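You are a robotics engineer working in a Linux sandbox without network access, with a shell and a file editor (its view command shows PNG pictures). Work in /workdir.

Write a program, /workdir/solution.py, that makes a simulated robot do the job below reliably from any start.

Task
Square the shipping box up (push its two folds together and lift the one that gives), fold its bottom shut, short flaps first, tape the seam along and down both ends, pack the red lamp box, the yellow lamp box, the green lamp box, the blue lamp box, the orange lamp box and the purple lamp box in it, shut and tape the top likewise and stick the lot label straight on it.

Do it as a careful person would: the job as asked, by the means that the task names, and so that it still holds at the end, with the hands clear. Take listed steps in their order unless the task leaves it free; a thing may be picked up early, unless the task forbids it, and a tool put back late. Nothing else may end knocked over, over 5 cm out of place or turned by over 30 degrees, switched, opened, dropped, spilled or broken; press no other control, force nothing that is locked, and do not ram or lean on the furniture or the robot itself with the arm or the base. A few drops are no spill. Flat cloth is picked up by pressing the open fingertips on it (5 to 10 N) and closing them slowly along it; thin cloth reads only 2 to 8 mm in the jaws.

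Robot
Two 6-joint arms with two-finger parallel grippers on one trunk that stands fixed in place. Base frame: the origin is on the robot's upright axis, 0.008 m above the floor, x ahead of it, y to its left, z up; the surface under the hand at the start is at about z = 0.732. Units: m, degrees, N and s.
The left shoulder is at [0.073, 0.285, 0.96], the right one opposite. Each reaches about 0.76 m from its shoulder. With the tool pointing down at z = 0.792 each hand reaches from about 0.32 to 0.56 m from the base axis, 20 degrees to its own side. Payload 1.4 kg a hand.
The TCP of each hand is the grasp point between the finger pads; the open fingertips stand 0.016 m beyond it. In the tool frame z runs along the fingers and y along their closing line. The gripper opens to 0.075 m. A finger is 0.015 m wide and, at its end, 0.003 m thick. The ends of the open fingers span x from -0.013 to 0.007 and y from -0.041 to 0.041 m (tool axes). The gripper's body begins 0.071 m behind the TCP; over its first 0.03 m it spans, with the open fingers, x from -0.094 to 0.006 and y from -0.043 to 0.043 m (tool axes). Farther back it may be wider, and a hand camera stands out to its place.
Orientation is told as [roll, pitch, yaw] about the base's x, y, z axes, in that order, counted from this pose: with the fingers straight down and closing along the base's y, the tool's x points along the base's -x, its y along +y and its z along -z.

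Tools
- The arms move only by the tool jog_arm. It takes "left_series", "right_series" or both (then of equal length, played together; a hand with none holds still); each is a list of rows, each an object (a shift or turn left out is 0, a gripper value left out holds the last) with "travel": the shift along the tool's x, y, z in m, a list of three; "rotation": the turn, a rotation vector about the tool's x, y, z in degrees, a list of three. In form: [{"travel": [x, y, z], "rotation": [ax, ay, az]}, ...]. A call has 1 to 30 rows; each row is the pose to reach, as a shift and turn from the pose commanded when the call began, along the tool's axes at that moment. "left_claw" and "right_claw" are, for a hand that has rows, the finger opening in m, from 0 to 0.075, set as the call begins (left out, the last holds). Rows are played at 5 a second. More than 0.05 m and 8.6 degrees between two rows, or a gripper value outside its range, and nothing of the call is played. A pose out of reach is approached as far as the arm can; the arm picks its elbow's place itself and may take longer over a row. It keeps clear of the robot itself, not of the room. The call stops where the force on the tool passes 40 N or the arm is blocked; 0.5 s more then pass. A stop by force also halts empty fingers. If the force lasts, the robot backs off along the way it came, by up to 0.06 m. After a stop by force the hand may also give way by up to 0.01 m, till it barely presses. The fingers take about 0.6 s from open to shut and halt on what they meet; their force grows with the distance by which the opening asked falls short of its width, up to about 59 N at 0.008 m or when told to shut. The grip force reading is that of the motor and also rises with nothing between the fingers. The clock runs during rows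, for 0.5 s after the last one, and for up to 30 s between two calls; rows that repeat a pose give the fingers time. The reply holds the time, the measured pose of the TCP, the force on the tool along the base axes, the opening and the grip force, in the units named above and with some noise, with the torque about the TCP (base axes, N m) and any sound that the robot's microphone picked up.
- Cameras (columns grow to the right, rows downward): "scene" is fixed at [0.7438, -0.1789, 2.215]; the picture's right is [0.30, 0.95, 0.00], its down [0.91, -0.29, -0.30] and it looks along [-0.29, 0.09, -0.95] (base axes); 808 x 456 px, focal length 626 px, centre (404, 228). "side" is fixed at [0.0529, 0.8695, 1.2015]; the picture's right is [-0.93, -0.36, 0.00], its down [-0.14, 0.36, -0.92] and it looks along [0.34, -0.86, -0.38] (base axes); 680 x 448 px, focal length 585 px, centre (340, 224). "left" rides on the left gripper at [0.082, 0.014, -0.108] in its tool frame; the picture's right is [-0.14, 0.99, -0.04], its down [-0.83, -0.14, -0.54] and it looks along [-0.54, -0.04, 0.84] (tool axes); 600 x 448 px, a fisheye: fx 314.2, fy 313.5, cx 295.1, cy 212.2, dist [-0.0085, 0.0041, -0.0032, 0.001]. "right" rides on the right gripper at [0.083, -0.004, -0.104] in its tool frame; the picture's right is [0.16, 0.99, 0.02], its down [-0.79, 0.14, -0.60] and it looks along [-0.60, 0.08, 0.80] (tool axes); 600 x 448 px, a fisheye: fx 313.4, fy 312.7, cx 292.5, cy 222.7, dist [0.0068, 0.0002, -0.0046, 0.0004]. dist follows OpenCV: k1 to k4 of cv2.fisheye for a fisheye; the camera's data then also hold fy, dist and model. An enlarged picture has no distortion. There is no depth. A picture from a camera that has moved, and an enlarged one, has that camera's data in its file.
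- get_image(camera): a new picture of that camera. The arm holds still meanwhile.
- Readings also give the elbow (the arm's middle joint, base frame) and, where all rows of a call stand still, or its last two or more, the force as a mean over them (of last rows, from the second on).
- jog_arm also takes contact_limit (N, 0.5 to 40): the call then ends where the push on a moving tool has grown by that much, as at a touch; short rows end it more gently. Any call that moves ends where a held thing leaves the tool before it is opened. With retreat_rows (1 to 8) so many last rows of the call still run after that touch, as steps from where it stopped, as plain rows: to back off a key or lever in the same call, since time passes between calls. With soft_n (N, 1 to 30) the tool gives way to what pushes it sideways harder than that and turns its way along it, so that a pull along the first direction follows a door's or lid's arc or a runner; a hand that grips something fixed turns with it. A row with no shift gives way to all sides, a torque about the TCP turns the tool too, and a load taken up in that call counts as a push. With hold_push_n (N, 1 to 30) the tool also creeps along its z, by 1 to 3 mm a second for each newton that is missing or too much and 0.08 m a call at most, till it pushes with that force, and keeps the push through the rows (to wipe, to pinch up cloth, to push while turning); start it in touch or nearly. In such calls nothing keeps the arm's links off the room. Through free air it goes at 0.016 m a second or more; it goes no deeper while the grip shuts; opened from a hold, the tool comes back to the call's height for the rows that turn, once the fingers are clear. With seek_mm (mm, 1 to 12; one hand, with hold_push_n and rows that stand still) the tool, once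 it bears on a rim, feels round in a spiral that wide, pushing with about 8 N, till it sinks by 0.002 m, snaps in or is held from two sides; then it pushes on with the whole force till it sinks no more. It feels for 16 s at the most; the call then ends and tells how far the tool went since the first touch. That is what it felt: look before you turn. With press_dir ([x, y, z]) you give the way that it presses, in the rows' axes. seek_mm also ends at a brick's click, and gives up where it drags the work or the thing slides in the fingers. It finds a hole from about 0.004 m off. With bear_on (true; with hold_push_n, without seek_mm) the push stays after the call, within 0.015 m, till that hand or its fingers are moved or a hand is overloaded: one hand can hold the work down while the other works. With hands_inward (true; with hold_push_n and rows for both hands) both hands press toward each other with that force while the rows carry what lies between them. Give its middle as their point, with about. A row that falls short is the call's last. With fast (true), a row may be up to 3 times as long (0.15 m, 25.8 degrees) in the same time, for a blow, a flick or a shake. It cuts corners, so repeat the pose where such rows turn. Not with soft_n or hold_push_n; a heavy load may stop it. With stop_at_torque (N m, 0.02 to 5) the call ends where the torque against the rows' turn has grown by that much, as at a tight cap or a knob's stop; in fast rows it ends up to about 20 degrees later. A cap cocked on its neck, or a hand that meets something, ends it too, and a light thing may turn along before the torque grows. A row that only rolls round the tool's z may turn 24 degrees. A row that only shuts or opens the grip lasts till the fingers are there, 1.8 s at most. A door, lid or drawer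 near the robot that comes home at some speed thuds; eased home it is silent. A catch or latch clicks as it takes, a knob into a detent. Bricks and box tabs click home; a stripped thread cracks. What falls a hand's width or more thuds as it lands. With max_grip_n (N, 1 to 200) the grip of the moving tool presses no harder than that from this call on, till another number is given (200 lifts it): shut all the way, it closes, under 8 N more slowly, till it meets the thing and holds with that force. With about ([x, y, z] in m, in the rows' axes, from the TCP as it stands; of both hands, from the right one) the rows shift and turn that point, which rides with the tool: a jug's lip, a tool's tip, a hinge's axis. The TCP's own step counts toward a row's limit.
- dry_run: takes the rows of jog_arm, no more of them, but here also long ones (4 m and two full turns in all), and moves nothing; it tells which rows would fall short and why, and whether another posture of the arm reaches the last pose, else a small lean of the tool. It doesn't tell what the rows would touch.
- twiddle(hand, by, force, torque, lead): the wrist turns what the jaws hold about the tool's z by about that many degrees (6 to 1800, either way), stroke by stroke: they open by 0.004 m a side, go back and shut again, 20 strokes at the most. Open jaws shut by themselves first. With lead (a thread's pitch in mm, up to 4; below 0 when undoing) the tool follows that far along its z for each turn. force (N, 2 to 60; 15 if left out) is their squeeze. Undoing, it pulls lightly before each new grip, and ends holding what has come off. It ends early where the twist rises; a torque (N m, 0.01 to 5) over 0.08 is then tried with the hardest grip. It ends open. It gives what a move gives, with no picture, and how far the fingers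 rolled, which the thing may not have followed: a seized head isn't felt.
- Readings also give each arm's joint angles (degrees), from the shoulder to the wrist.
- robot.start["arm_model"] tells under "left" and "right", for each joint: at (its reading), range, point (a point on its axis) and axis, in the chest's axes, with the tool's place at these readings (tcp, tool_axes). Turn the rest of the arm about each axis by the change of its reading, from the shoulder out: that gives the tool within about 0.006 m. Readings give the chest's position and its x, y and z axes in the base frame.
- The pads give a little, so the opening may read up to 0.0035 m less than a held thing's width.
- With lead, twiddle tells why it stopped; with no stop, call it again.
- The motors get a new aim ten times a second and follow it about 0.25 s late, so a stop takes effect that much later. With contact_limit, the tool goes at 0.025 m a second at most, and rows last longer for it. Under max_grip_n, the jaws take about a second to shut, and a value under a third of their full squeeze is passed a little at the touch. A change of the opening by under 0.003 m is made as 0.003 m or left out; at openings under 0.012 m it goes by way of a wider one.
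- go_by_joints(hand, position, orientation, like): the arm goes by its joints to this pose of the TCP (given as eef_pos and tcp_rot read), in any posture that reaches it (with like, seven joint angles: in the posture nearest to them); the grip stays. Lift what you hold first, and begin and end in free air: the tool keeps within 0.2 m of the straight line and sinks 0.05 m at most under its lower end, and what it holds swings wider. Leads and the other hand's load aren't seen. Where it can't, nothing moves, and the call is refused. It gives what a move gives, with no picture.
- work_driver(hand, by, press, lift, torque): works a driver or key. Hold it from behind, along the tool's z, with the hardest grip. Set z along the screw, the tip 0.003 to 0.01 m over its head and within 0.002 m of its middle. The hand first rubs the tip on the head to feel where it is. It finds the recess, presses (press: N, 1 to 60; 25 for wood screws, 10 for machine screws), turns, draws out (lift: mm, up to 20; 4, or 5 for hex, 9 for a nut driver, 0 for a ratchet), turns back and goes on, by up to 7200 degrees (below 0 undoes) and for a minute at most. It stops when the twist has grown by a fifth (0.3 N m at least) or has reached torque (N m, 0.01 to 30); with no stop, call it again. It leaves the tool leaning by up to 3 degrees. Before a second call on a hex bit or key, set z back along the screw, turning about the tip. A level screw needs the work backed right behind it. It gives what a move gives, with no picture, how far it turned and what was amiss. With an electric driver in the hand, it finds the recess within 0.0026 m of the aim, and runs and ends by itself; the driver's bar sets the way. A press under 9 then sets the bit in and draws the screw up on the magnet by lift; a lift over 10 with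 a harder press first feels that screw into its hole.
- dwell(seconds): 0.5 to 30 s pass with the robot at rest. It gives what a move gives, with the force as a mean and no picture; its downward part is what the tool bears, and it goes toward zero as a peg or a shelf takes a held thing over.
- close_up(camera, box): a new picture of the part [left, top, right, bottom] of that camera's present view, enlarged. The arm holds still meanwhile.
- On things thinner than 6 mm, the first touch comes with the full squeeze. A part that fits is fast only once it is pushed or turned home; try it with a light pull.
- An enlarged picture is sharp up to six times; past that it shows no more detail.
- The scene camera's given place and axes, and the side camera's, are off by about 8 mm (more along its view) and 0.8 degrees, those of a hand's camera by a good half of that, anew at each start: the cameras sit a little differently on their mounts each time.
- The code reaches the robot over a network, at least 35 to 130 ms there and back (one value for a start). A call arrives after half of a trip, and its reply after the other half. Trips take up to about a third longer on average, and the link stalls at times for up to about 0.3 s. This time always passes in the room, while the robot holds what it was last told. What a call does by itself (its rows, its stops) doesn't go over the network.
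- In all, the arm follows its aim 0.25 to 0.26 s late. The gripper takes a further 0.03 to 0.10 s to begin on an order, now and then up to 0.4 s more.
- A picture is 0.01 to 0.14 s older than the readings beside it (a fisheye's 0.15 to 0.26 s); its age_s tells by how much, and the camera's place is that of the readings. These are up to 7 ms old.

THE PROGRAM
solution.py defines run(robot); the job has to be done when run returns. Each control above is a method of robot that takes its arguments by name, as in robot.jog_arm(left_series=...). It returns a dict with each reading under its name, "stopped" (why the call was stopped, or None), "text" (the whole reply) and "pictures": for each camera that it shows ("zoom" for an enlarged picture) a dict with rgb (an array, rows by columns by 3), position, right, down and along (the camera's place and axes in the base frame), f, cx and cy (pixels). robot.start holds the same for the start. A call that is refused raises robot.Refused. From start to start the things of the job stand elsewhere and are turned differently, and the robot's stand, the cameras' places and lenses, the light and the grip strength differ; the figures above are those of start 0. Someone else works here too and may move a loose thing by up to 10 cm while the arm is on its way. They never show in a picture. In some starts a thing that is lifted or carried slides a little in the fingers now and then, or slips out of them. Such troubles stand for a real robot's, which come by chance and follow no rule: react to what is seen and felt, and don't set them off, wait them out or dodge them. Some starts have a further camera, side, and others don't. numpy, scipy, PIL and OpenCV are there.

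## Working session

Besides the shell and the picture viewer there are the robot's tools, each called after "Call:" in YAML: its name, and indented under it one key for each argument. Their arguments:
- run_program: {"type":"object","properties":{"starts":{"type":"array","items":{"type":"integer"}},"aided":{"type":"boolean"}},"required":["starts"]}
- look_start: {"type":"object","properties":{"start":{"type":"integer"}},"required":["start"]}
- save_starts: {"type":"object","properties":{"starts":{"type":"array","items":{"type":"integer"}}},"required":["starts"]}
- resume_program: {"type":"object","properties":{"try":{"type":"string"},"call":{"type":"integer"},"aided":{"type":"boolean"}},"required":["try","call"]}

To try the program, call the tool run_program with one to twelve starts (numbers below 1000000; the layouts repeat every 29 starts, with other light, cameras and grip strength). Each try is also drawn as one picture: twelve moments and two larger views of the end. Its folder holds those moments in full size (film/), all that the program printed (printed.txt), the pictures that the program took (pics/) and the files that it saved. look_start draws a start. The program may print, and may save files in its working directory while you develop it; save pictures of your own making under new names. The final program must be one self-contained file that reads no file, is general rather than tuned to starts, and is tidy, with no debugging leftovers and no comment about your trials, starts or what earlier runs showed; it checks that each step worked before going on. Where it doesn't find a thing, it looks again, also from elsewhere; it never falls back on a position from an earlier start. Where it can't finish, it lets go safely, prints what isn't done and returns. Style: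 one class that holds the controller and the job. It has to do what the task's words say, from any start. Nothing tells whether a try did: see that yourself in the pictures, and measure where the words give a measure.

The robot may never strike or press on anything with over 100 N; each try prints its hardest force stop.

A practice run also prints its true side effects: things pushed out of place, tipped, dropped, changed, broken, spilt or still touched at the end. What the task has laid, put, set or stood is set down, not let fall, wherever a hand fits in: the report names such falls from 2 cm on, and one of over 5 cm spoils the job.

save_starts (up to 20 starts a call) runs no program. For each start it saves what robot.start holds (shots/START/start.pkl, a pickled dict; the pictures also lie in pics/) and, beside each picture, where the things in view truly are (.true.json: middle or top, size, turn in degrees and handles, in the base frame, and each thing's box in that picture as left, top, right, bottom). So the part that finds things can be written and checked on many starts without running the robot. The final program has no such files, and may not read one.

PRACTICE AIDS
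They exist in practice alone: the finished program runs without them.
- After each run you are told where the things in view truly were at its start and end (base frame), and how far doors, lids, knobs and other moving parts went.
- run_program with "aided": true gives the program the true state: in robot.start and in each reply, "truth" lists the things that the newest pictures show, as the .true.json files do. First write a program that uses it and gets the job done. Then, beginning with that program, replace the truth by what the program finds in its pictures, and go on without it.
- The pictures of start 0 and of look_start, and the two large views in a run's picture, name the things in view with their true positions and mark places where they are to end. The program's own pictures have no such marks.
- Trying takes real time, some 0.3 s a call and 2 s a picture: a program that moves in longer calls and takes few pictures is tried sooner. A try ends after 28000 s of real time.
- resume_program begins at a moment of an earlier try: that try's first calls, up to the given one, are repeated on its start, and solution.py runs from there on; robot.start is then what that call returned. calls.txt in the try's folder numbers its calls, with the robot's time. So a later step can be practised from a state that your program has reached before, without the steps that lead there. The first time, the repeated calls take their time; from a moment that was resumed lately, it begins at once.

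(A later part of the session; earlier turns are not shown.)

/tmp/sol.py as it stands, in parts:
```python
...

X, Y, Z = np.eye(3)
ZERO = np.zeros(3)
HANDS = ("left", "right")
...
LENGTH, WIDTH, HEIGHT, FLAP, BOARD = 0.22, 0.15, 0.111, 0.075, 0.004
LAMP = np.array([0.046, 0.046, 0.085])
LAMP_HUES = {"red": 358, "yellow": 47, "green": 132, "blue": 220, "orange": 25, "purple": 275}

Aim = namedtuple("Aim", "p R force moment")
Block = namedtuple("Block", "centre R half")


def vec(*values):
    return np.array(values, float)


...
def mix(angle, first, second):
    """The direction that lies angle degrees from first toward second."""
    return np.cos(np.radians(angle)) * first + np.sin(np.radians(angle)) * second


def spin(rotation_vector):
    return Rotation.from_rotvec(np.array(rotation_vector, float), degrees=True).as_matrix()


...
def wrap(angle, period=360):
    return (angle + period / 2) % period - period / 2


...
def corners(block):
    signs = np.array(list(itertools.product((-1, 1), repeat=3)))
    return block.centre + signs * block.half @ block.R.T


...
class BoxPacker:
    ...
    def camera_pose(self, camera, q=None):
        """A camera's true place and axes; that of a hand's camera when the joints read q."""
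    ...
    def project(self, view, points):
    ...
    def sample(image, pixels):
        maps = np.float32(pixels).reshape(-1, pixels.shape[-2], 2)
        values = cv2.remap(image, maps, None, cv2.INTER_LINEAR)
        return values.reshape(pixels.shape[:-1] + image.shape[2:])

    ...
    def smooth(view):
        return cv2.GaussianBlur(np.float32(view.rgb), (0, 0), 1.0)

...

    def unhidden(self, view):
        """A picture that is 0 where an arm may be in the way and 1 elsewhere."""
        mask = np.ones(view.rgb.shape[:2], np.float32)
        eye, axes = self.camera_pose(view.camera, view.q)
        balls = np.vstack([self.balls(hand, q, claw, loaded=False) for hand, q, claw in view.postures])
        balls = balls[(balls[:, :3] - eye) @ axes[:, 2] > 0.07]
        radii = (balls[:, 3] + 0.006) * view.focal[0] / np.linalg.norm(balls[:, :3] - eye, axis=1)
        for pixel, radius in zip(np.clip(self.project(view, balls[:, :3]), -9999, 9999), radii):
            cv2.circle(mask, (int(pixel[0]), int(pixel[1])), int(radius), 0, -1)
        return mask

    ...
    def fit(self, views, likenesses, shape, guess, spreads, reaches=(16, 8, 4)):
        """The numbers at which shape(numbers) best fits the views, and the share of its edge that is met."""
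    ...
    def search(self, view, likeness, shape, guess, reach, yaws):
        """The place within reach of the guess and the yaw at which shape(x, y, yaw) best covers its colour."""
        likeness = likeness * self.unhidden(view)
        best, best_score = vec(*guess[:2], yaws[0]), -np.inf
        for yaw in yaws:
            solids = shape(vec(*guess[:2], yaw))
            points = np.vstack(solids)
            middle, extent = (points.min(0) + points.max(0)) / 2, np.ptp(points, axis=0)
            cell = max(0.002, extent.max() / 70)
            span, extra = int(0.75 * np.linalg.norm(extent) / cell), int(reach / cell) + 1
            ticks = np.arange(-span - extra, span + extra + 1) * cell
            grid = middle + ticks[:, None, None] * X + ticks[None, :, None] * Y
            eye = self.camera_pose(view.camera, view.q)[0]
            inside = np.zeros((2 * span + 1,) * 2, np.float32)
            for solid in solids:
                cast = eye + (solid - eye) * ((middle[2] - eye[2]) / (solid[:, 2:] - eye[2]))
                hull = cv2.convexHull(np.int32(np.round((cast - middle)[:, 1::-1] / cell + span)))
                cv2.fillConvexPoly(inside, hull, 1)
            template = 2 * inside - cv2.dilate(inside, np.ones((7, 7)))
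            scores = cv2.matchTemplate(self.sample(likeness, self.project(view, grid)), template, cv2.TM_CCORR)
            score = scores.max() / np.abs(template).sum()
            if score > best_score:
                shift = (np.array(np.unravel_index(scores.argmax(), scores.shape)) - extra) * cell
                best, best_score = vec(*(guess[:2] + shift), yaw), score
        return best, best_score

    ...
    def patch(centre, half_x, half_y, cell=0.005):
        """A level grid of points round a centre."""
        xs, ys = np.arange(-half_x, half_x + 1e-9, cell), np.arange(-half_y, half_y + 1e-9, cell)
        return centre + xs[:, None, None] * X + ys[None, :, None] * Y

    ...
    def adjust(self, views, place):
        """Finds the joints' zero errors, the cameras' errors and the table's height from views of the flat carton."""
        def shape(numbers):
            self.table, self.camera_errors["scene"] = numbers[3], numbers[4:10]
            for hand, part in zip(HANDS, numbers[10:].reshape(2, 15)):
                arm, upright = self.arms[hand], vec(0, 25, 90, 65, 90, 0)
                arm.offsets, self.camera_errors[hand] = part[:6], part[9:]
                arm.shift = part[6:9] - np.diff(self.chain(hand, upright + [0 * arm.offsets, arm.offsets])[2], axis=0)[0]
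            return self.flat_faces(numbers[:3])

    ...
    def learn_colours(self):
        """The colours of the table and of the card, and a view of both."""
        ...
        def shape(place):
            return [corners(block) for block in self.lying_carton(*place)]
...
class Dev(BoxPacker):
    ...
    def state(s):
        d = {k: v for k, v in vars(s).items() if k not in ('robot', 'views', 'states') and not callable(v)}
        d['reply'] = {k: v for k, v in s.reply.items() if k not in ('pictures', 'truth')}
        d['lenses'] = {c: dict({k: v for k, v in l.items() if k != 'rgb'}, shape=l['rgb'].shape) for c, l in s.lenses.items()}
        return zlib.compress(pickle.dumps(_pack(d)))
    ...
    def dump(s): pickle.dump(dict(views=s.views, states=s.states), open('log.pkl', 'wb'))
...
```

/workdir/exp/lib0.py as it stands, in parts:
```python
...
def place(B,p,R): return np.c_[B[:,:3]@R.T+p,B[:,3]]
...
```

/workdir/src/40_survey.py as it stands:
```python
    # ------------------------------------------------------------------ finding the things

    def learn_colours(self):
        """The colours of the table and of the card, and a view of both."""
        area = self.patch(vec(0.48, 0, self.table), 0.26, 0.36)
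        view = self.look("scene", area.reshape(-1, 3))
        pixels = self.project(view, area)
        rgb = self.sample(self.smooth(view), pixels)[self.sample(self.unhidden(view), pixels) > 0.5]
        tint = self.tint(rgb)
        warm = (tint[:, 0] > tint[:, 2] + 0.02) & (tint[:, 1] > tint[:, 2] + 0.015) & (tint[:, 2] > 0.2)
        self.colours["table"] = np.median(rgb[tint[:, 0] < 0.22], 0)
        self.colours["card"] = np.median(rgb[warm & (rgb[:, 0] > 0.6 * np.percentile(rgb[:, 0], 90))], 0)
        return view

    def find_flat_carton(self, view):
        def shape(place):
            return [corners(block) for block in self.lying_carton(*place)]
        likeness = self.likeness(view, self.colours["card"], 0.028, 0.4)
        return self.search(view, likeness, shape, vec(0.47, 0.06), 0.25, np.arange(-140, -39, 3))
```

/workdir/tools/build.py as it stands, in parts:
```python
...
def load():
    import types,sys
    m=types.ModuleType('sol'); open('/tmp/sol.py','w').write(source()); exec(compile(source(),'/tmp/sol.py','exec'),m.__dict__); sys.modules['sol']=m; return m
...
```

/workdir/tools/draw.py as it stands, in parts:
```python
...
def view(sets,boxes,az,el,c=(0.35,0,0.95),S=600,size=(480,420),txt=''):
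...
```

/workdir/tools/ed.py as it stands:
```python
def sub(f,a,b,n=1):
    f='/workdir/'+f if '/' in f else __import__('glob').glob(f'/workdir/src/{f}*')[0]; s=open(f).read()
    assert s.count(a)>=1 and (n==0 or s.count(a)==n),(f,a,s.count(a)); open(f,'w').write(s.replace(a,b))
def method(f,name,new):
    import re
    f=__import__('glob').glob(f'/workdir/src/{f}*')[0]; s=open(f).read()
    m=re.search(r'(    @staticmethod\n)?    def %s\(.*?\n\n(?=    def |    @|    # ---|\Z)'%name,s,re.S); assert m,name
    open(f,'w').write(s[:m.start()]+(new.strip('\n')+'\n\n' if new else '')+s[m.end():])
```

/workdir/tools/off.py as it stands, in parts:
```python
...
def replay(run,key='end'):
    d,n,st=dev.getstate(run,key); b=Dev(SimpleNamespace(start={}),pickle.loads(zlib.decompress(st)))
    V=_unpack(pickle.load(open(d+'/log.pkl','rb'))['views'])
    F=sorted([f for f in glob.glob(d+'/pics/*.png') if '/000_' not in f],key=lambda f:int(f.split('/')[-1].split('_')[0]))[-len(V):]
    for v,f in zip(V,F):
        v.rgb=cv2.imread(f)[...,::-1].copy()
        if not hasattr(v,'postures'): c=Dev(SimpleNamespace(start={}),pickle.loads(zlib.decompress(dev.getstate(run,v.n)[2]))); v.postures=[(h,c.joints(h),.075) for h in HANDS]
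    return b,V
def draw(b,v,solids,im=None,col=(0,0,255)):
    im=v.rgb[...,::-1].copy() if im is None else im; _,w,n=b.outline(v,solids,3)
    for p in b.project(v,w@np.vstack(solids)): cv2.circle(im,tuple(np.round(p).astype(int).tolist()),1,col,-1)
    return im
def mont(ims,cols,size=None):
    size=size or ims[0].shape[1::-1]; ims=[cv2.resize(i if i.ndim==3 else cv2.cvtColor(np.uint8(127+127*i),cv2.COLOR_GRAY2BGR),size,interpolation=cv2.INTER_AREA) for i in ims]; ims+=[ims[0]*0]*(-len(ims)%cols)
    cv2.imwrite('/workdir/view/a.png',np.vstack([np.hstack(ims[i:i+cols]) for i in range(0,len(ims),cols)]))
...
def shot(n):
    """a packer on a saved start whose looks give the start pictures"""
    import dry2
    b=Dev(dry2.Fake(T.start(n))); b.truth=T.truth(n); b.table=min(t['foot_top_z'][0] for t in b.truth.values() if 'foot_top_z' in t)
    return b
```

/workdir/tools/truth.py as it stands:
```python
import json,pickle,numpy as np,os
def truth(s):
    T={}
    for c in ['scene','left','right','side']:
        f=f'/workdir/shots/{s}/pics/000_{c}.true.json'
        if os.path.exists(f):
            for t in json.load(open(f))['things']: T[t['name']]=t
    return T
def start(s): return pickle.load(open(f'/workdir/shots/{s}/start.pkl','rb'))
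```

```bash
cd /workdir && grep -n "class Gun" -A32 exp/lib0.py | cut -c1-220; grep -n "GUNB\b" exp/lib0.py | cut -c1-400 | head -3; cat > /tmp/c2.py <<'EOF'
from off import *
ims=[]
for r,box in (('075_start14',(330,70,560,380)),('075_start5',(340,30,600,300)),('075_start3',(290,140,480,320)),('075_start20',(270,160,510,320))):
    b,V=replay(r); im=V[1].rgb[...,::-1]; k=im.shape[1]/808; x0,y0,x1,y1=(np.array(box)*k).astype(int); cx,cy=(x0+x1)//2,(y0+y1)//2; h=max(x1-x0,y1-y0)//2
    ims.append(cv2.resize(im[max(0,cy-h):cy+h,cx-h:cx+h],(480,480),interpolation=cv2.INTER_CUBIC))
mont(ims,4)
EOF
./py /tmp/c2.py
```

```text
163:class Gun:
164-    def __init__(s,b,beta,G,W=4.0): s.b=b; s.T=rv(Y*-beta)@frame(-Z,Y); s.G=G; s.W=W
165-    def cmd(s,roller,Rg,F=V(0,0,0)):
166-        a=s.b.arm['left']; p=roller+Rg@(s.G-ROLL); R=Rg@s.T; q,m=a.ik(p,R)
167-        if m<0: P('!! gun out of reach',q.round(0),m)
168-        _,_,Pt,A=a.fk(q,True); c=roller+Rg@(COM-ROLL)
169-        tau=np.array([A[i]@(np.cross(roller-Pt[i],F)+np.cross(c-Pt[i],s.W*Z)) for i in range(6)])
170-        return a.fk(q+np.degrees(tau/KP))
171-    def now(s):
172-        p,R=s.b.pose('left'); Rg=R@s.T.T; return p-Rg@(s.G-ROLL),Rg
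173-def seg(a,b,r0,r1=None,n=None):
174-    a,b=np.asarray(a,float),np.asarray(b,float); r1=r0 if r1 is None else r1
175-    n=n or int(np.ceil(np.linalg.norm(b-a)/max(0.008,min(r0,r1))))+1
176-    return np.c_[np.linspace(a,b,n),np.linspace(r0,r1,n)]
177-def hand_balls(w):
178-    B=[seg((-.044,0,-.17),(-.044,0,-.10),.031),seg((.088,0,-.113),(.088,0,-.113),.02,n=1),seg((-.02,0,-.125),(.07,0,-.115),.008)]
179-    for s in(-1,1):
180-        y=lambda t:s*(w/2+t)
181-        B+=[seg((.003,y(.0015),.014),(.003,y(.02),-.066),.002),seg((-.006,y(.0015),.014),(-.048,y(.012),-.037),.002),seg((-.048,y(.012),-.037),(-.092,y(.012),-.058),.003),
182-            seg((.003,y(.0015),.014),(.003,y(.0015),-.066),.002),seg((-.006,y(.0015),.014),(-.048,y(.0015),-.037),.002),
183-            seg((0,y(.016),-.063),(-.089,y(.016),-.063),.006),seg((-.004,s*.033,-.08),(-.084,s*.033,-.08),.01)]
184-    B+=[seg((x,-.033,-.08),(x,.033,-.08),.01) for x in(-.004,-.044,-.084)]
185-    return np.vstack(B)
186-def place(B,p,R): return np.c_[B[:,:3]@R.T+p,B[:,3]]
187-def arm_balls(a,q,w):
188-    p,R,Pt,A=a.fk(q,True); W=p+R@a.w; n=A[1]
189-    J=[x-n*((x-W)@n) for x in Pt[1:4]]; f=unit(J[2]-J[1]); up=np.cross(f,n); out=np.cross(unit(W-J[2]),n)
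190-    return np.vstack([seg(J[0],J[1],.045),seg(J[1]+.05*up,J[2],.04,.037),seg(J[2],W,.037),seg(W,W+.055*out,.033),place(hand_balls(w),p,R)])
191-GUNB=np.vstack([seg((-.115,0,0),(-.01,0,0),.016),seg((.166,-.03,-.018),(.166,-.03,.018),.0125),seg((.154,-.006,-.025),(.154,-.006,.025),.003)]+[seg((.059+.04*np.cos(t),.029+.04*np.sin(t),-.015),(.059+.04*np.cos(t),.0
192-def gap(A,B): return (np.linalg.norm(A[:,None,:3]-B[None,:,:3],axis=2)-A[:,3,None]-B[None,:,3]).min()
193-def boxgap(A,c,R,half):
194-    d=np.abs((A[:,:3]-c)@R)-half; return (np.linalg.norm(np.maximum(d,0),axis=1)+np.minimum(d.max(1),0)-A[:,3]).min()
195-def jway(b,h,p,R):
191:GUNB=np.vstack([seg((-.115,0,0),(-.01,0,0),.016),seg((.166,-.03,-.018),(.166,-.03,.018),.0125),seg((.154,-.006,-.025),(.154,-.006,.025),.003)]+[seg((.059+.04*np.cos(t),.029+.04*np.sin(t),-.015),(.059+.04*np.cos(t),.029+.04*np.sin(t),.015),.0155) for t in np.arange(16)*np.pi/8])
```

View /workdir/view/a.png

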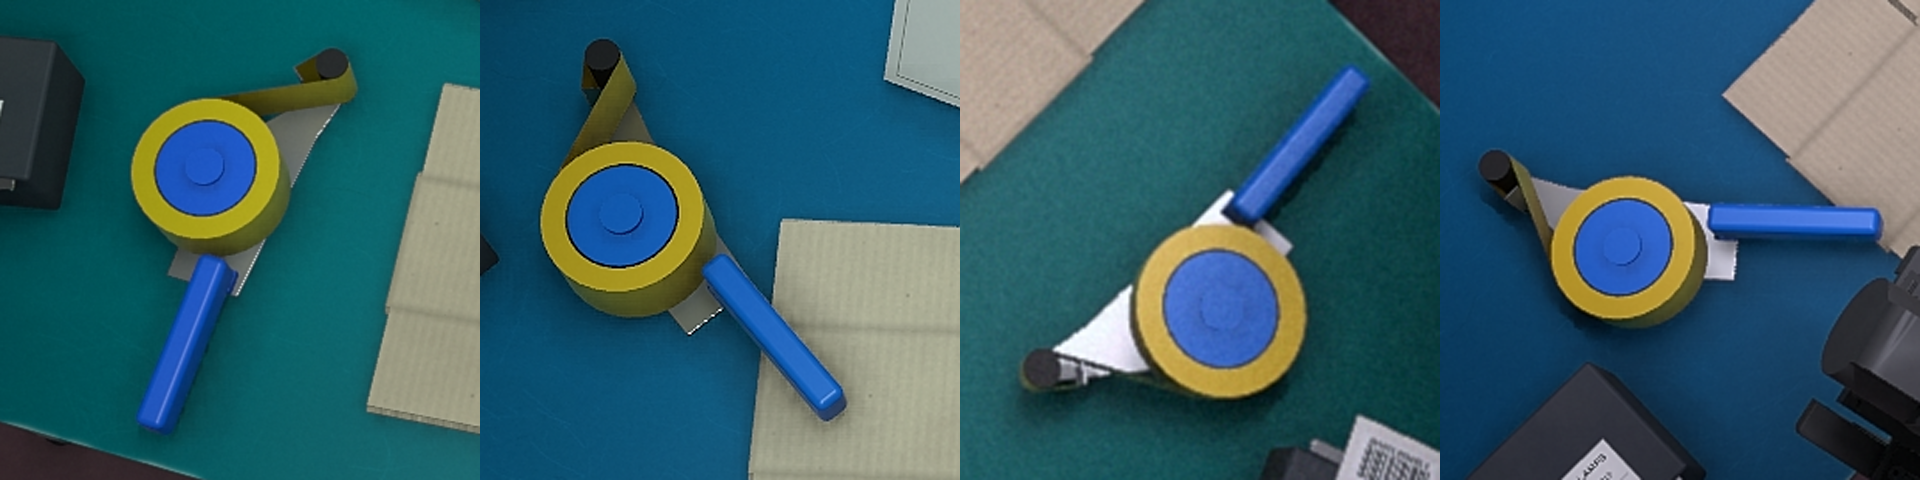

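```bash
cd /workdir && cat >> src/35_shapes.py <<'EOF'
    def lying_gun(self, place):
        """The front end of the handle and the gun's axes: x along the handle, z along the roll's axle."""
        return vec(*place[:2], self.table + GUN_HALF), spin(place[2] * Z)

    @staticmethod
    def gun_faces(p, R):
        """The gun's blue parts: the handle and the face of the hub."""
        hub = HUB + 0.025 * Z + 0.0365 * mix(np.arange(0, 360, 15)[:, None], X, Y)
        handle = [corners(HANDLE._replace(half=HANDLE.half - 0.004 * (1 - axis))) for axis in (X, Y, Z)]
        return [p + np.vstack(handle) @ R.T, p + hub @ R.T]

    def lamp_block(self, place):
        x, y, yaw, side, height = place
        return Block(vec(x, y, self.table + height / 2), spin(yaw * Z), vec(side, side, height) / 2)

    def label_block(self, place):
        return Block(vec(*place[:2], self.table + FEEDER[2]), spin(place[2] * Z), LABEL / 2)

EOF
./py - <<'EOF'
from ed import *
sub('00','LAMP = np.array([0.046, 0.046, 0.085])\nLAMP_HUES = {"red": 358, "yellow": 47, "green": 132, "blue": 220, "orange": 25, "purple": 275}\n\nAim = namedtuple("Aim", "p R force moment")\nBlock = namedtuple("Block", "centre R half")\n',
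'''LAMP_SIDE, LAMP_HEIGHT = 0.046, 0.085
HUES = {"red": 0, "yellow": 51, "green": 133, "blue": 220, "orange": 27, "purple": 267}
LABEL, FEEDER = np.array([0.06, 0.09, 0]), np.array([0.12, 0.118, 0.075])
GUN_HALF = 0.029
HANDLE = Block(np.array([-0.064, 0, 0]), np.eye(3), np.array([0.064, 0.011, 0.016]))
HUB, ROLLER = np.array([0.059, 0.029, 0]), np.array([0.166, -0.037, 0])
''')
sub('00','X, Y, Z = np.eye(3)\n','Aim = namedtuple("Aim", "p R force moment")\nBlock = namedtuple("Block", "centre R half")\n\nX, Y, Z = np.eye(3)\n')
sub('30','    def unhidden(self, view):','''    def hue_likeness(self, view, name):
        """Like likeness, for one of the strong colours. Where another of them shows, it is 0."""
        rgb = self.smooth(view)
        hue, saturation, value = np.moveaxis(cv2.cvtColor(rgb / 255, cv2.COLOR_RGB2HSV), -1, 0)
        strong = np.minimum((saturation - 0.33) / 0.05, (value - 0.13) / 0.03)
        table = cv2.cvtColor(np.float32([[self.colours["table"]]]) / 255, cv2.COLOR_RGB2HSV)[0, 0, 0]
        strong = np.minimum(strong, np.abs(hue - table) / 2 - 3.5)
        fits = {other: np.clip(np.minimum(strong, 4 - np.abs(wrap(hue - middle)) / 3), -1, 1)
                for other, middle in HUES.items()}
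        return np.float32(np.maximum(fits.pop(name), np.minimum(np.max(list(fits.values()), 0), 0)))

    def unhidden(self, view):''')
sub('30','''        best, best_score = vec(*guess[:2], yaws[0]), -np.inf
        for yaw in yaws:
            solids = shape(vec(*guess[:2], yaw))''','''        best, best_score = guess, -np.inf
        for yaw in yaws:
            solids = shape(vec(*guess[:2], yaw, *guess[3:]))''')
sub('30','vec(*(guess[:2] + shift), yaw), score','vec(*(guess[:2] + shift), yaw, *guess[3:]), score')
EOF
cat > /tmp/c3.py <<'EOF'
from off import *
import time
ims=[]
for n in range(40):
    b=shot(n); v=b.learn_colours(); out=[]; im=v.rgb[...,::-1].copy(); t0=time.time()
    for k in HUES:
        L=b.hue_likeness(v,k); sh=lambda p:[corners(b.lamp_block(p))]
        p,sc=b.search(v,L,sh,vec(.48,-.38,0,LAMP_SIDE,LAMP_HEIGHT),.32,np.arange(0,90,15)); p,met=b.fit([v],[L],sh,p,(.01,.01,20,.002,.003),(6,4))
        t=b.truth.get(k+' lamp box'); draw(b,v,sh(p),im,(255,255,255))
        e=t and np.linalg.norm(p[:2]-t['centre'][:2]); out.append(f"{k[0]}:{sc:.2f}/{met:.2f}"+('' if not t else f" {wrap(p[2]-t['yaw'],90):3.0f}"+(' BAD' if e>.035 else '')))
    L=b.hue_likeness(v,'blue'); sh=lambda p:b.gun_faces(*b.lying_gun(p))
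    p,sc=b.search(v,L,sh,vec(.45,.33,0),.25,np.arange(-180,180,6)); p,met=b.fit([v],[L],sh,p,(.01,.01,10),(6,4)); draw(b,v,sh(p),im)
    print(n,' '.join(out),'gun',p.round(2),round(sc,2),round(met,2)); ims.append(im)
EOF
./py /tmp/c3.py
```

```text
0 r:0.63/0.55   4 y:0.78/0.85  -1 g:0.24/0.00 -20 BAD b:0.55/0.45   1 o:0.56/0.80 -10 p:0.52/0.50   1 gun [ 0.51  0.22 51.83] 0.58 0.55
1 r:0.82/0.65  -2 y:0.77/0.60   0 g:0.80/0.55  -6 b:0.80/0.55  -1 o:0.83/0.65  -1 p:0.66/0.45  -1 gun [ 0.57  0.27 31.39] 0.56 0.4
2 r:0.47/0.45  -1 y:0.50/0.45  -6 g:0.34/0.40   2 b:0.53/0.50  35 o:0.49/0.70  -0 p:0.26/0.35   2 gun [  0.51   0.36 -11.46] 0.64 0.9
3 r:0.44/0.55   3 y:0.53/0.55   9 g:0.44/0.40  23 b:0.67/0.35  25 o:0.45/0.40 -10 p:0.28/0.35 -15 gun [0.43 0.32 4.72] 0.64 0.9
4 r:0.44/0.55   1 y:0.52/0.75   0 g:0.36/0.45   3 b:0.57/0.85  -2 o:0.42/0.60  16 p:0.25/0.35 -10 gun [  0.53   0.32 -28.01] 0.63 0.58
5 r:0.57/0.65  -1 y:0.58/0.59   1 g:0.52/0.60  -0 b:0.59/0.70  -1 o:0.65/0.60  -1 p:0.44/0.44  -2 gun [ 0.57  0.12 54.56] 0.64 0.89
6 r:0.73/0.70  -0 BAD y:0.53/0.60   0 g:0.39/0.40 -16 BAD b:0.76/0.80  -5 o:0.53/0.65   0 BAD p:0.30/0.15  35 gun [ 0.57  0.21 25.05] 0.66 1.0
7 r:0.44/0.40 -33 y:0.41/0.60   6 g:0.26/0.40 -23 b:0.60/0.85  -4 o:0.52/0.65   1 p:0.29/0.35  36 gun [ 0.46  0.27 23.37] 0.65 1.0
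8 r:0.44/0.35  -2 y:0.65/0.65   4 g:0.53/0.50   2 b:0.54/0.40  -0 o:0.30/0.25  18 p:0.38/0.35   3 gun [ 0.42  0.31 -5.37] 0.64 0.85
9 r:0.44/0.50  -2 y:0.37/0.45  16 BAD g:0.31/0.45  -9 b:0.70/0.45  -7 o:0.60/0.50 -23 p:0.37/0.35 -10 gun [0.49 0.34 5.12] 0.66 0.6
10 r:0.50/0.75  -1 y:0.35/0.59 -30 BAD g:0.30/0.52   5 BAD b:0.51/0.65   1 o:0.47/0.65   0 p:0.30/0.43  -2 gun [ 0.35  0.34 14.37] 0.66 0.61
11 r:0.50/0.50   2 y:0.22/0.10  23 BAD g:0.24/0.30 -15 b:0.13/0.00 -19 BAD o:0.50/0.60 -23 BAD p:0.27/0.45  -0 gun [ 0.55  0.3  56.66] 0.66 1.0
12 r:0.15/0.00 -15 BAD y:0.53/0.60   0 g:0.31/0.35  -8 b:0.57/0.60  -9 o:0.57/0.45  -3 p:0.19/0.30  -2 gun [ 0.51  0.26 36.  ] 0.29 0.0
13 r:0.55/0.67   3 y:0.15/0.25  13 g:0.34/0.60   1 BAD b:0.55/0.71  26 o:0.40/0.57  -8 p:0.23/0.45  -2 gun [ 0.44  0.36 -0.58] 0.68 0.6
14 r:0.53/0.75  -1 y:0.27/0.00 -18 BAD g:0.37/0.55   1 b:0.81/0.74  -0 o:0.61/0.37  20 p:0.39/0.48   1 gun [ 0.48  0.18 -7.27] 0.61 0.45
15 r:0.77/0.70   1 y:0.65/0.65  18 g:0.45/0.40   8 b:0.65/0.70  -8 o:0.76/0.60  -1 p:0.28/0.00  10 BAD gun [0.56 0.22 4.56] 0.49 0.4
16 r:0.52/0.55  -6 y:0.46/0.65  13 g:0.49/0.65  -1 b:0.49/0.50   9 o:0.52/0.55  -1 p:0.22/0.25   8 gun [ 0.46  0.44 -7.58] 0.65 0.55
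17 r:0.46/0.50   1 y:0.31/0.25  38 g:0.46/0.60  -4 b:0.54/0.55   5 o:0.16/0.00 -20 BAD p:0.34/0.45   4 gun [0.5  0.31 5.06] 0.62 0.58
18 r:0.49/0.59  -4 y:0.59/0.73   0 g:0.23/0.32  36 BAD b:0.49/0.65  -3 o:0.46/0.74   2 p:0.37/0.54   5 gun [ 0.57  0.34 -0.5 ] 0.63 0.7
19 r:0.13/0.00  -9 BAD y:0.47/0.55   5 g:0.17/0.25  -8 BAD b:0.59/0.65 -20 o:0.44/0.50  -5 p:0.33/0.35 -43 gun [ 0.51  0.23 -9.43] 0.63 1.0
20 r:0.42/0.55   2 y:0.46/0.60  16 g:0.24/0.25 -44 b:0.52/0.60   4 o:0.41/0.50   2 p:0.29/0.40  10 gun [ 0.45  0.38 44.3 ] 0.66 0.59
21 r:0.57/0.60  -0 y:0.64/0.55 -19 BAD g:0.27/0.00 -32 BAD b:0.62/0.60  17 o:0.81/0.90   0 p:0.44/0.55  -1 gun [ 0.52  0.38 47.85] 0.7 0.77
22 r:0.37/0.60  18 y:0.46/0.55   5 g:0.30/0.50  -4 b:0.44/0.45  14 o:0.42/0.45   5 p:0.31/0.35 -19 gun [ 0.51  0.37 44.28] 0.65 0.62
23 r:0.50/0.35   1 y:0.13/0.00  44 BAD g:0.50/0.50   0 b:0.48/0.55   2 o:0.50/0.50   1 p:0.27/0.50   0 gun [ 0.57  0.35 72.  ] 0.29 0.0
24 r:0.53/0.55  -1 y:0.68/0.45 -42 BAD g:0.40/0.40 -22 b:0.54/0.75  10 o:0.67/0.60   3 p:0.19/0.00   6 BAD gun [0.39 0.35 0.77] 0.6 0.55
25 r:0.51/0.50   5 y:0.42/0.45  14 g:0.37/0.50   3 b:0.63/0.65   5 o:0.69/0.60  -2 p:0.20/0.00 -21 BAD gun [ 0.47  0.31 31.7 ] 0.69 0.85
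26 r:0.40/0.55   2 y:0.63/0.20  -7 BAD g:0.13/0.33  26 b:0.48/0.65   3 o:0.37/0.30 -22 p:0.12/0.00 -24 BAD gun [0.38 0.39 8.11] 0.68 0.46
27 r:0.68/0.65  -2 y:0.28/0.00  36 BAD g:0.36/0.62  -1 b:0.84/0.79   1 o:0.54/0.78  11 p:0.34/0.36 -42 gun [0.41 0.33 6.8 ] 0.64 0.46
28 r:0.42/0.50  -5 y:0.59/0.50  -0 g:0.43/0.85   1 b:0.83/1.00   0 o:0.75/0.71  -0 p:0.54/0.59   1 gun [0.38 0.22 5.76] 0.66 0.67
29 r:0.51/0.74   1 y:0.76/0.75  -1 g:0.39/0.36 -26 b:0.54/0.77   8 o:0.53/1.00  -2 p:0.38/0.57   2 gun [ 0.53  0.24 48.96] 0.69 0.67
30 r:0.72/0.60  -2 y:0.67/0.60   1 g:0.58/0.45  13 b:0.78/0.60  -2 o:0.71/0.45   1 p:0.61/0.45   0 gun [ 0.57  0.28 32.1 ] 0.55 0.9
31 r:0.49/0.50  -2 y:0.47/0.35 -35 BAD g:0.40/0.35  11 b:0.37/0.20 -30 BAD o:0.37/0.50   1 p:0.16/0.35 -39 gun [  0.5    0.35 -11.29] 0.63 0.95
32 r:0.56/0.50  -9 y:0.61/0.70   0 g:0.47/0.62   0 b:0.86/0.96   1 o:0.57/0.70  -5 p:0.39/0.45   1 gun [0.42 0.32 4.68] 0.69 0.88
33 r:0.62/0.73  -0 y:0.60/0.76  -2 g:0.36/0.52   2 b:0.71/0.90  -1 o:0.41/0.57 -13 p:0.36/0.45  -2 gun [  0.52   0.33 -28.98] 0.67 0.67
34 r:0.49/0.45  -4 y:0.39/0.25  34 g:0.35/0.50  11 b:0.19/0.20  -0 o:0.58/0.50   4 p:0.38/0.55   3 gun [ 0.57  0.14 54.21] 0.67 0.9
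35 r:0.56/0.60   0 y:0.48/0.50   2 g:0.13/0.00 -22 BAD b:0.43/0.60 -12 BAD o:0.57/0.55  -1 p:0.39/0.35   0 gun [ 0.61  0.25 26.04] 0.47 0.55
36 r:0.37/0.45 -29 y:0.32/0.45   4 g:0.39/0.45 -12 b:0.42/0.50 -20 o:0.55/0.80   2 p:0.23/0.35 -19 gun [ 0.47  0.27 22.93] 0.61 1.0
37 r:0.88/0.82  -0 y:0.71/0.65  -1 g:0.57/0.65  16 b:0.66/0.75   3 o:0.55/0.60   4 p:0.42/0.95   0 gun [ 0.43  0.31 -6.77] 0.63 0.88
38 r:0.47/0.10 -30 BAD y:0.49/0.60  -7 g:0.38/0.45   8 b:0.39/0.40  19 o:0.57/0.40  -5 p:0.25/0.15  -1 gun [0.48 0.33 6.38] 0.62 0.9
39 r:0.41/0.26  41 y:0.45/0.62   2 g:0.52/0.65   0 b:0.43/0.50  -1 o:0.61/0.58   1 p:0.29/0.44   2 gun [ 0.33  0.35 14.  ] 0.61 0.67
```

```bash
cd /workdir && cat >> tools/off.py <<'EOF'
def calibrated(run):
    b,V=replay(run); f=f'/tmp/cal_{run}.pkl'
    if not os.path.exists(f): b.flat,m=b.adjust(V[3:],b.flat); pickle.dump(b.state(),open(f,'wb'))
    b=Dev(SimpleNamespace(start={}),pickle.loads(zlib.decompress(pickle.load(open(f,'rb'))))); return b,V
EOF
cat > /tmp/c4.py <<'EOF'
from off import *
ims=[]
COL=dict(red=(0,0,255),yellow=(0,255,255),green=(0,255,0),blue=(255,80,0),orange=(0,140,255),purple=(255,0,200))
for n in (3,14,5,23,34,20):
    b,V=calibrated(f'075_start{n}'); v=V[2]; out=[]; im=v.rgb[...,::-1].copy(); lab=im*0
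    for k in HUES:
        L=b.hue_likeness(v,k); sh=lambda p:[corners(b.lamp_block(p))]; lab[L>0.01]=COL[k]
        p,sc=b.search(v,L,sh,vec(.48,-.38,0,LAMP_SIDE,LAMP_HEIGHT),.32,np.arange(0,90,15)); p,met=b.fit([v],[L],sh,p,(.01,.01,20,.002,.003),(8,4))
        t=b.truth.get(k+' lamp box'); draw(b,v,sh(p),im,(255,255,255))
        out.append(f"{k[0]}:{sc:.2f}/{met:.2f}"+('' if not t else f" {wrap(p[2]-t['yaw'],90):3.0f} {(1000*(p[:2]-t['centre'][:2])).round()}"))
    print(n,' '.join(out)); ims+=[im,lab]
mont(ims,4,(495,280))
EOF
./py /tmp/c4.py
```

```text
3 r:0.44/0.69   1 [-2.  1.] y:0.55/0.74   0 [-1.  0.] g:0.39/0.46   2 [-10. -18.] b:0.71/0.76   0 [-2. -2.] o:0.53/0.88  -3 [-3.  1.] p:0.33/0.42  -1 [-2.  1.]
14 r:0.55/0.57  -1 [2. 1.] y:0.56/0.67  -0 [1. 1.] g:0.39/0.49  -0 [ 2. -0.] b:0.80/0.77  -0 [ 4. -0.] o:0.61/0.40  15 [ 3. -3.] p:0.40/0.47   0 [2. 1.]
5 r:0.56/0.64  -1 [-1. -2.] y:0.56/0.50  -0 [ 1. -1.] g:0.51/0.62  -0 [-2.  0.] b:0.56/0.70  -0 [-0. -1.] o:0.65/0.65  -1 [-3. -0.] p:0.46/0.43  -1 [-2. -0.]
23 r:0.47/0.40   0 [1. 2.] y:0.10/0.00  29 [195. -47.] g:0.45/0.56   1 [-2.  4.] b:0.44/0.64  -1 [-1.  1.] o:0.44/0.62   1 [0. 2.] p:0.25/0.58  -0 [1. 3.]
34 r:0.54/0.82  -1 [-1.  0.] y:0.46/0.22  28 [20. -8.] g:0.32/0.52   1 [1. 2.] b:0.55/0.65   1 [0. 1.] o:0.57/0.83  -1 [-2.  1.] p:0.36/0.56  -1 [-2.  1.]
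20 r:0.44/0.66   1 [-2.  3.] y:0.52/0.70  -0 [-4.  2.] g:0.17/0.26 -31 [-0.  3.] b:0.52/0.66   2 [-4.  4.] o:0.47/0.88  -0 [-4.  3.] p:0.28/0.39   1 [-4.  3.]
```

View /workdir/view/a.png

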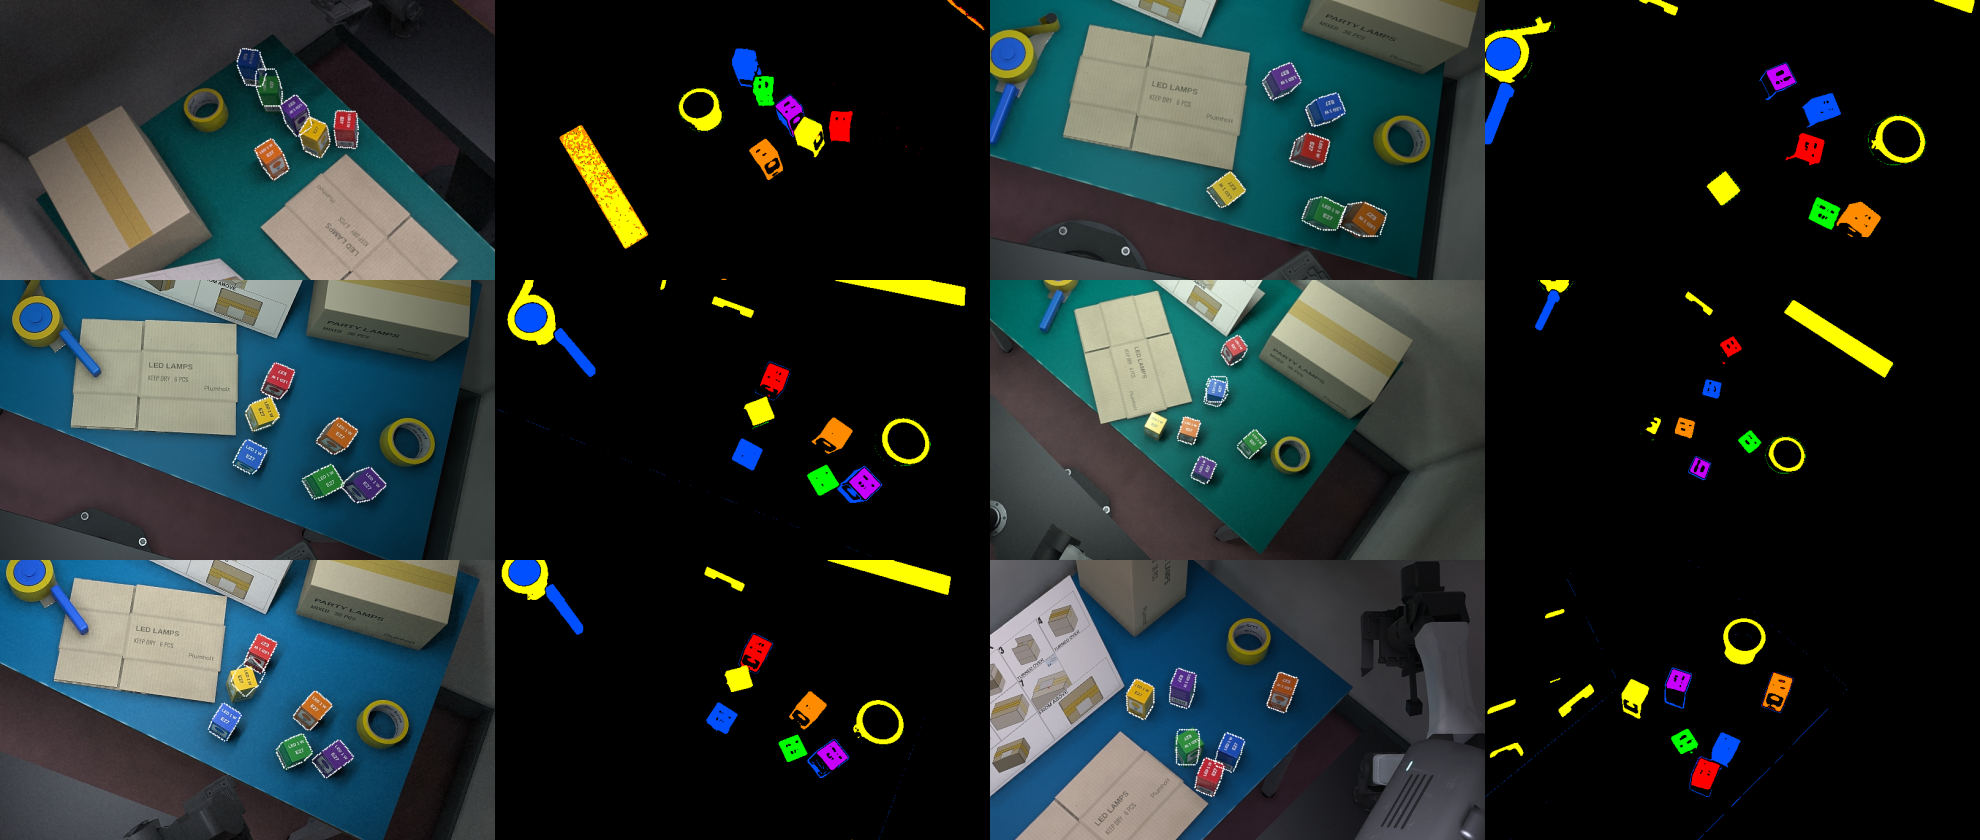

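```bash
cd /workdir && ./py - <<'EOF'
from ed import *
sub('30','''        table = cv2.cvtColor(np.float32([[self.colours["table"]]]) / 255, cv2.COLOR_RGB2HSV)[0, 0, 0]
''','''        table = np.median(np.r_[185, hue[(hue > 150) & (hue < 214) & (saturation > 0.55) & (value > 0.2)]])
''')
method('30','search','''
    def search(self, view, likeness, shape, guess, reach, yaws, depth=0):
        """The place within reach of the guess and the yaw at which shape(x, y, yaw, ...) best covers its colour.

        Sides that reach depth below the shape may have any colour.
        """
        likeness = likeness * self.unhidden(view)
        eye = self.camera_pose(view.camera, view.q)[0]
        best, best_score = guess, -np.inf
        for yaw in yaws:
            solids = shape(vec(*guess[:2], yaw, *guess[3:]))
            points = np.vstack(solids)
            middle, extent = (points.min(0) + points.max(0)) / 2, np.ptp(points, axis=0)
            cell = max(0.0015, extent.max() / 70)
            span, extra = int((0.75 * np.linalg.norm(extent) + depth / 2) / cell), int(reach / cell) + 1
            ticks = np.arange(-span - extra, span + extra + 1) * cell
            grid = middle + ticks[:, None, None] * X + ticks[None, :, None] * Y
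            inside, body = np.zeros((2, 2 * span + 1, 2 * span + 1), np.float32)
            for solid in solids:
                for mask, points in ((inside, solid), (body, np.vstack([solid, solid - depth * Z]))):
                    cast = eye + (points - eye) * ((middle[2] - eye[2]) / (points[:, 2:] - eye[2]))
                    cv2.fillConvexPoly(mask, cv2.convexHull(np.int32(np.round((cast - middle)[:, 1::-1] / cell + span))), 1)
            template = inside + body - cv2.dilate(body, np.ones((7, 7)))
            scores = cv2.matchTemplate(self.sample(likeness, self.project(view, grid)), template, cv2.TM_CCORR)
            score = scores.max() / np.abs(template).sum()
            if score > best_score:
                shift = (np.array(np.unravel_index(scores.argmax(), scores.shape)) - extra) * cell
                best, best_score = vec(*(guess[:2] + shift), yaw, *guess[3:]), score
        return best, best_score
''')
EOF
cat >> src/40_survey.py <<'EOF'
    def spot_lamp(self, view, name, guess, reach):
        """The place of a lamp box by its top, if the view shows it."""
        def top(place):
            return [corners(self.lamp_block(place))[1::2]]
        size = np.ptp(self.project(view, top(guess)[0]), axis=0).mean()
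        kernel = np.ones((2 * int(size / 12) + 1,) * 2)
        likeness = self.hue_likeness(view, name)
        place, score = self.search(view, cv2.morphologyEx(likeness, cv2.MORPH_CLOSE, kernel), top, guess, reach,
                                   np.arange(0, 90, 10), LAMP_HEIGHT)
        light = self.smooth(view).max(-1)
        middle = self.project(view, self.patch(top(place)[0].mean(0), 0.015, 0.015, 0.002))
        lit = np.clip(20 * (light / (1 + np.percentile(self.sample(light, middle), 35)) - 0.8), -1, likeness)
        place, met = self.fit([view], [cv2.morphologyEx(np.float32(lit), cv2.MORPH_CLOSE, kernel)], top, place,
                              (0.01, 0.01, 20, 0.001, 0.0003), (int(size / 8) + 3, 4))
        self.last = score, met
        return place
EOF
echo >> src/40_survey.py
cat > /tmp/c4.py <<'EOF'
from off import *
ims=[]
for n in (3,14,5,23,34,20):
    b,V=calibrated(f'075_start{n}')
    for i,v in enumerate(V):
      if i!=2 and v.camera!='right' or i>15: continue
      out=[]; im=v.rgb[...,::-1].copy()
      for k in HUES:
        t=b.truth.get(k+' lamp box'); px=b.project(v,b.patch(vec(*t['centre'][:2],t['foot_top_z'][1]),.02,.02))
        if b.sample(b.unhidden(v),px).mean()<.7: continue
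        p=b.spot_lamp(v,k,vec(*(np.array(t['centre'][:2])+.03),0,LAMP_SIDE,LAMP_HEIGHT),.14); sc,met=b.last
        draw(b,v,[corners(b.lamp_block(p))[1::2]],im,(255,255,255))
        out.append(f"{k[0]}:{sc:.2f}/{met:.2f} {wrap(p[2]-t['yaw'],90):3.0f} "+'%d,%d'%tuple((1000*(p[:2]-t['centre'][:2])).round()))
      if out: print(n,i,' | '.join(out)); ims+=[im]
mont(ims,5,(396,260))
EOF
./py /tmp/c4.py
```

```text
3 2 r:0.94/1.00   0 -1,2 | y:0.87/1.00  -0 -1,1 | g:0.82/0.95   0 -2,2 | b:0.85/0.59  -1 -1,2 | o:0.93/1.00   1 -2,1 | p:0.81/0.77  -1 -1,2
3 12 g:0.80/0.65   4 1,-1 | b:0.76/0.45   3 4,-7 | o:0.79/0.80   0 2,1 | p:0.68/0.80  -0 2,-3
3 13 r:0.88/1.00   1 1,-1 | y:0.84/1.00   0 2,-1 | o:0.94/1.00   0 3,0
3 14 r:0.87/1.00   1 1,-1 | y:0.77/0.89   1 1,0 | o:0.86/1.00  -1 -2,3
3 15 y:0.79/0.95   1 4,5 | g:0.31/0.00 -17 6,157 | o:0.83/0.95   0 2,6 | p:0.35/0.25  42 20,48
14 2 r:0.96/1.00  -1 1,2 | y:0.93/1.00  -0 1,1 | g:0.89/1.00   0 1,1 | b:0.97/1.00  -1 0,2 | o:0.90/1.00  -0 1,2 | p:0.90/1.00  -0 0,2
14 12 r:0.66/0.71   1 5,1 | p:0.90/0.94   1 2,3
14 13 y:0.93/0.97   0 2,-1 | b:0.66/0.45   8 -34,51 | p:0.85/1.00   0 0,3
14 14 r:0.92/0.78   1 4,0 | y:0.94/1.00   0 2,-1 | g:0.73/0.71   1 5,-2 | b:0.93/1.00  -0 3,1 | p:0.31/0.00  -4 -42,-94
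14 15 r:0.83/0.60   4 2,-2 | y:0.89/0.90   0 1,-3 | g:0.75/0.60   1 1,-4 | b:0.88/0.60   1 2,1 | o:0.88/0.60   0 1,-3 | p:0.80/0.55 -13 1,1
5 2 r:0.84/1.00   0 -2,0 | y:0.90/1.00  -1 -2,-1 | g:0.90/0.97  -1 -1,1 | b:0.95/1.00   0 -1,1 | o:0.96/1.00   1 -3,1 | p:0.84/0.60  -1 -2,1
5 12 r:0.73/0.95   1 -1,3 | y:0.81/0.92  -0 -1,0
5 13 r:0.75/0.70  -2 0,3 | y:0.86/0.70   4 1,1 | g:0.84/0.60   1 3,0 | b:0.85/0.80  -1 1,-1 | o:0.73/0.60  -8 0,5 | p:0.71/0.45   5 -1,2
5 14 r:0.89/1.00   0 1,-3 | y:0.94/1.00   0 1,-5 | b:0.87/1.00   0 2,-4
5 15 r:0.38/0.00  39 -84,17 | y:0.94/1.00  -1 -1,-2 | b:0.35/0.00  44 93,-8
23 2 r:0.90/1.00  -0 -2,1 | y:0.35/0.00  14 54,-70 | g:0.87/0.90  -0 -2,3 | b:0.87/1.00  -1 -2,2 | o:0.88/1.00   0 0,2 | p:0.77/0.95  -1 0,4
23 12 y:0.85/1.00   1 4,0
23 13 y:0.79/1.00   1 1,0
23 14 r:0.90/1.00   0 0,-1 | y:0.75/1.22   1 4,-4 | b:0.90/1.00   0 2,-1 | o:0.93/1.00   1 4,-3 | p:0.81/0.90   1 4,-1
23 15 r:0.91/0.65   0 -3,1 | b:0.79/0.85   2 -3,2
34 2 r:0.84/1.00  -1 -2,0 | y:0.89/1.00  -0 -2,1 | g:0.87/1.00  -0 -1,2 | b:0.94/1.00   0 -1,1 | o:0.95/1.00   0 -2,1 | p:0.87/0.82  -0 -2,1
34 12 r:0.81/0.60  -7 -3,3 | y:0.88/0.50   2 2,2 | g:0.83/0.55   0 2,0 | b:0.85/0.80   2 0,-1 | o:0.80/0.50  -2 -1,2 | p:0.76/0.45  -3 1,-1
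34 13 r:0.80/1.00  -0 -1,0 | y:0.77/1.00  -0 -1,0 | b:0.79/1.00   1 1,-1
34 14 r:0.81/1.00  -0 -1,-2 | y:0.85/0.94   0 0,-1 | b:0.48/0.84   1 1,-2 | o:0.65/0.85   0 2,0
34 15 r:0.80/0.85   1 -3,2 | y:0.75/1.00   0 -2,1 | b:0.83/1.00  -1 0,0
20 2 r:0.82/1.00  -1 -4,3 | y:0.95/1.00  -1 -6,3 | g:0.87/1.00  -0 -4,4 | b:0.88/1.00  -0 -4,4 | o:0.88/0.96  -1 -5,6 | p:0.88/1.00  -0 -5,3
```

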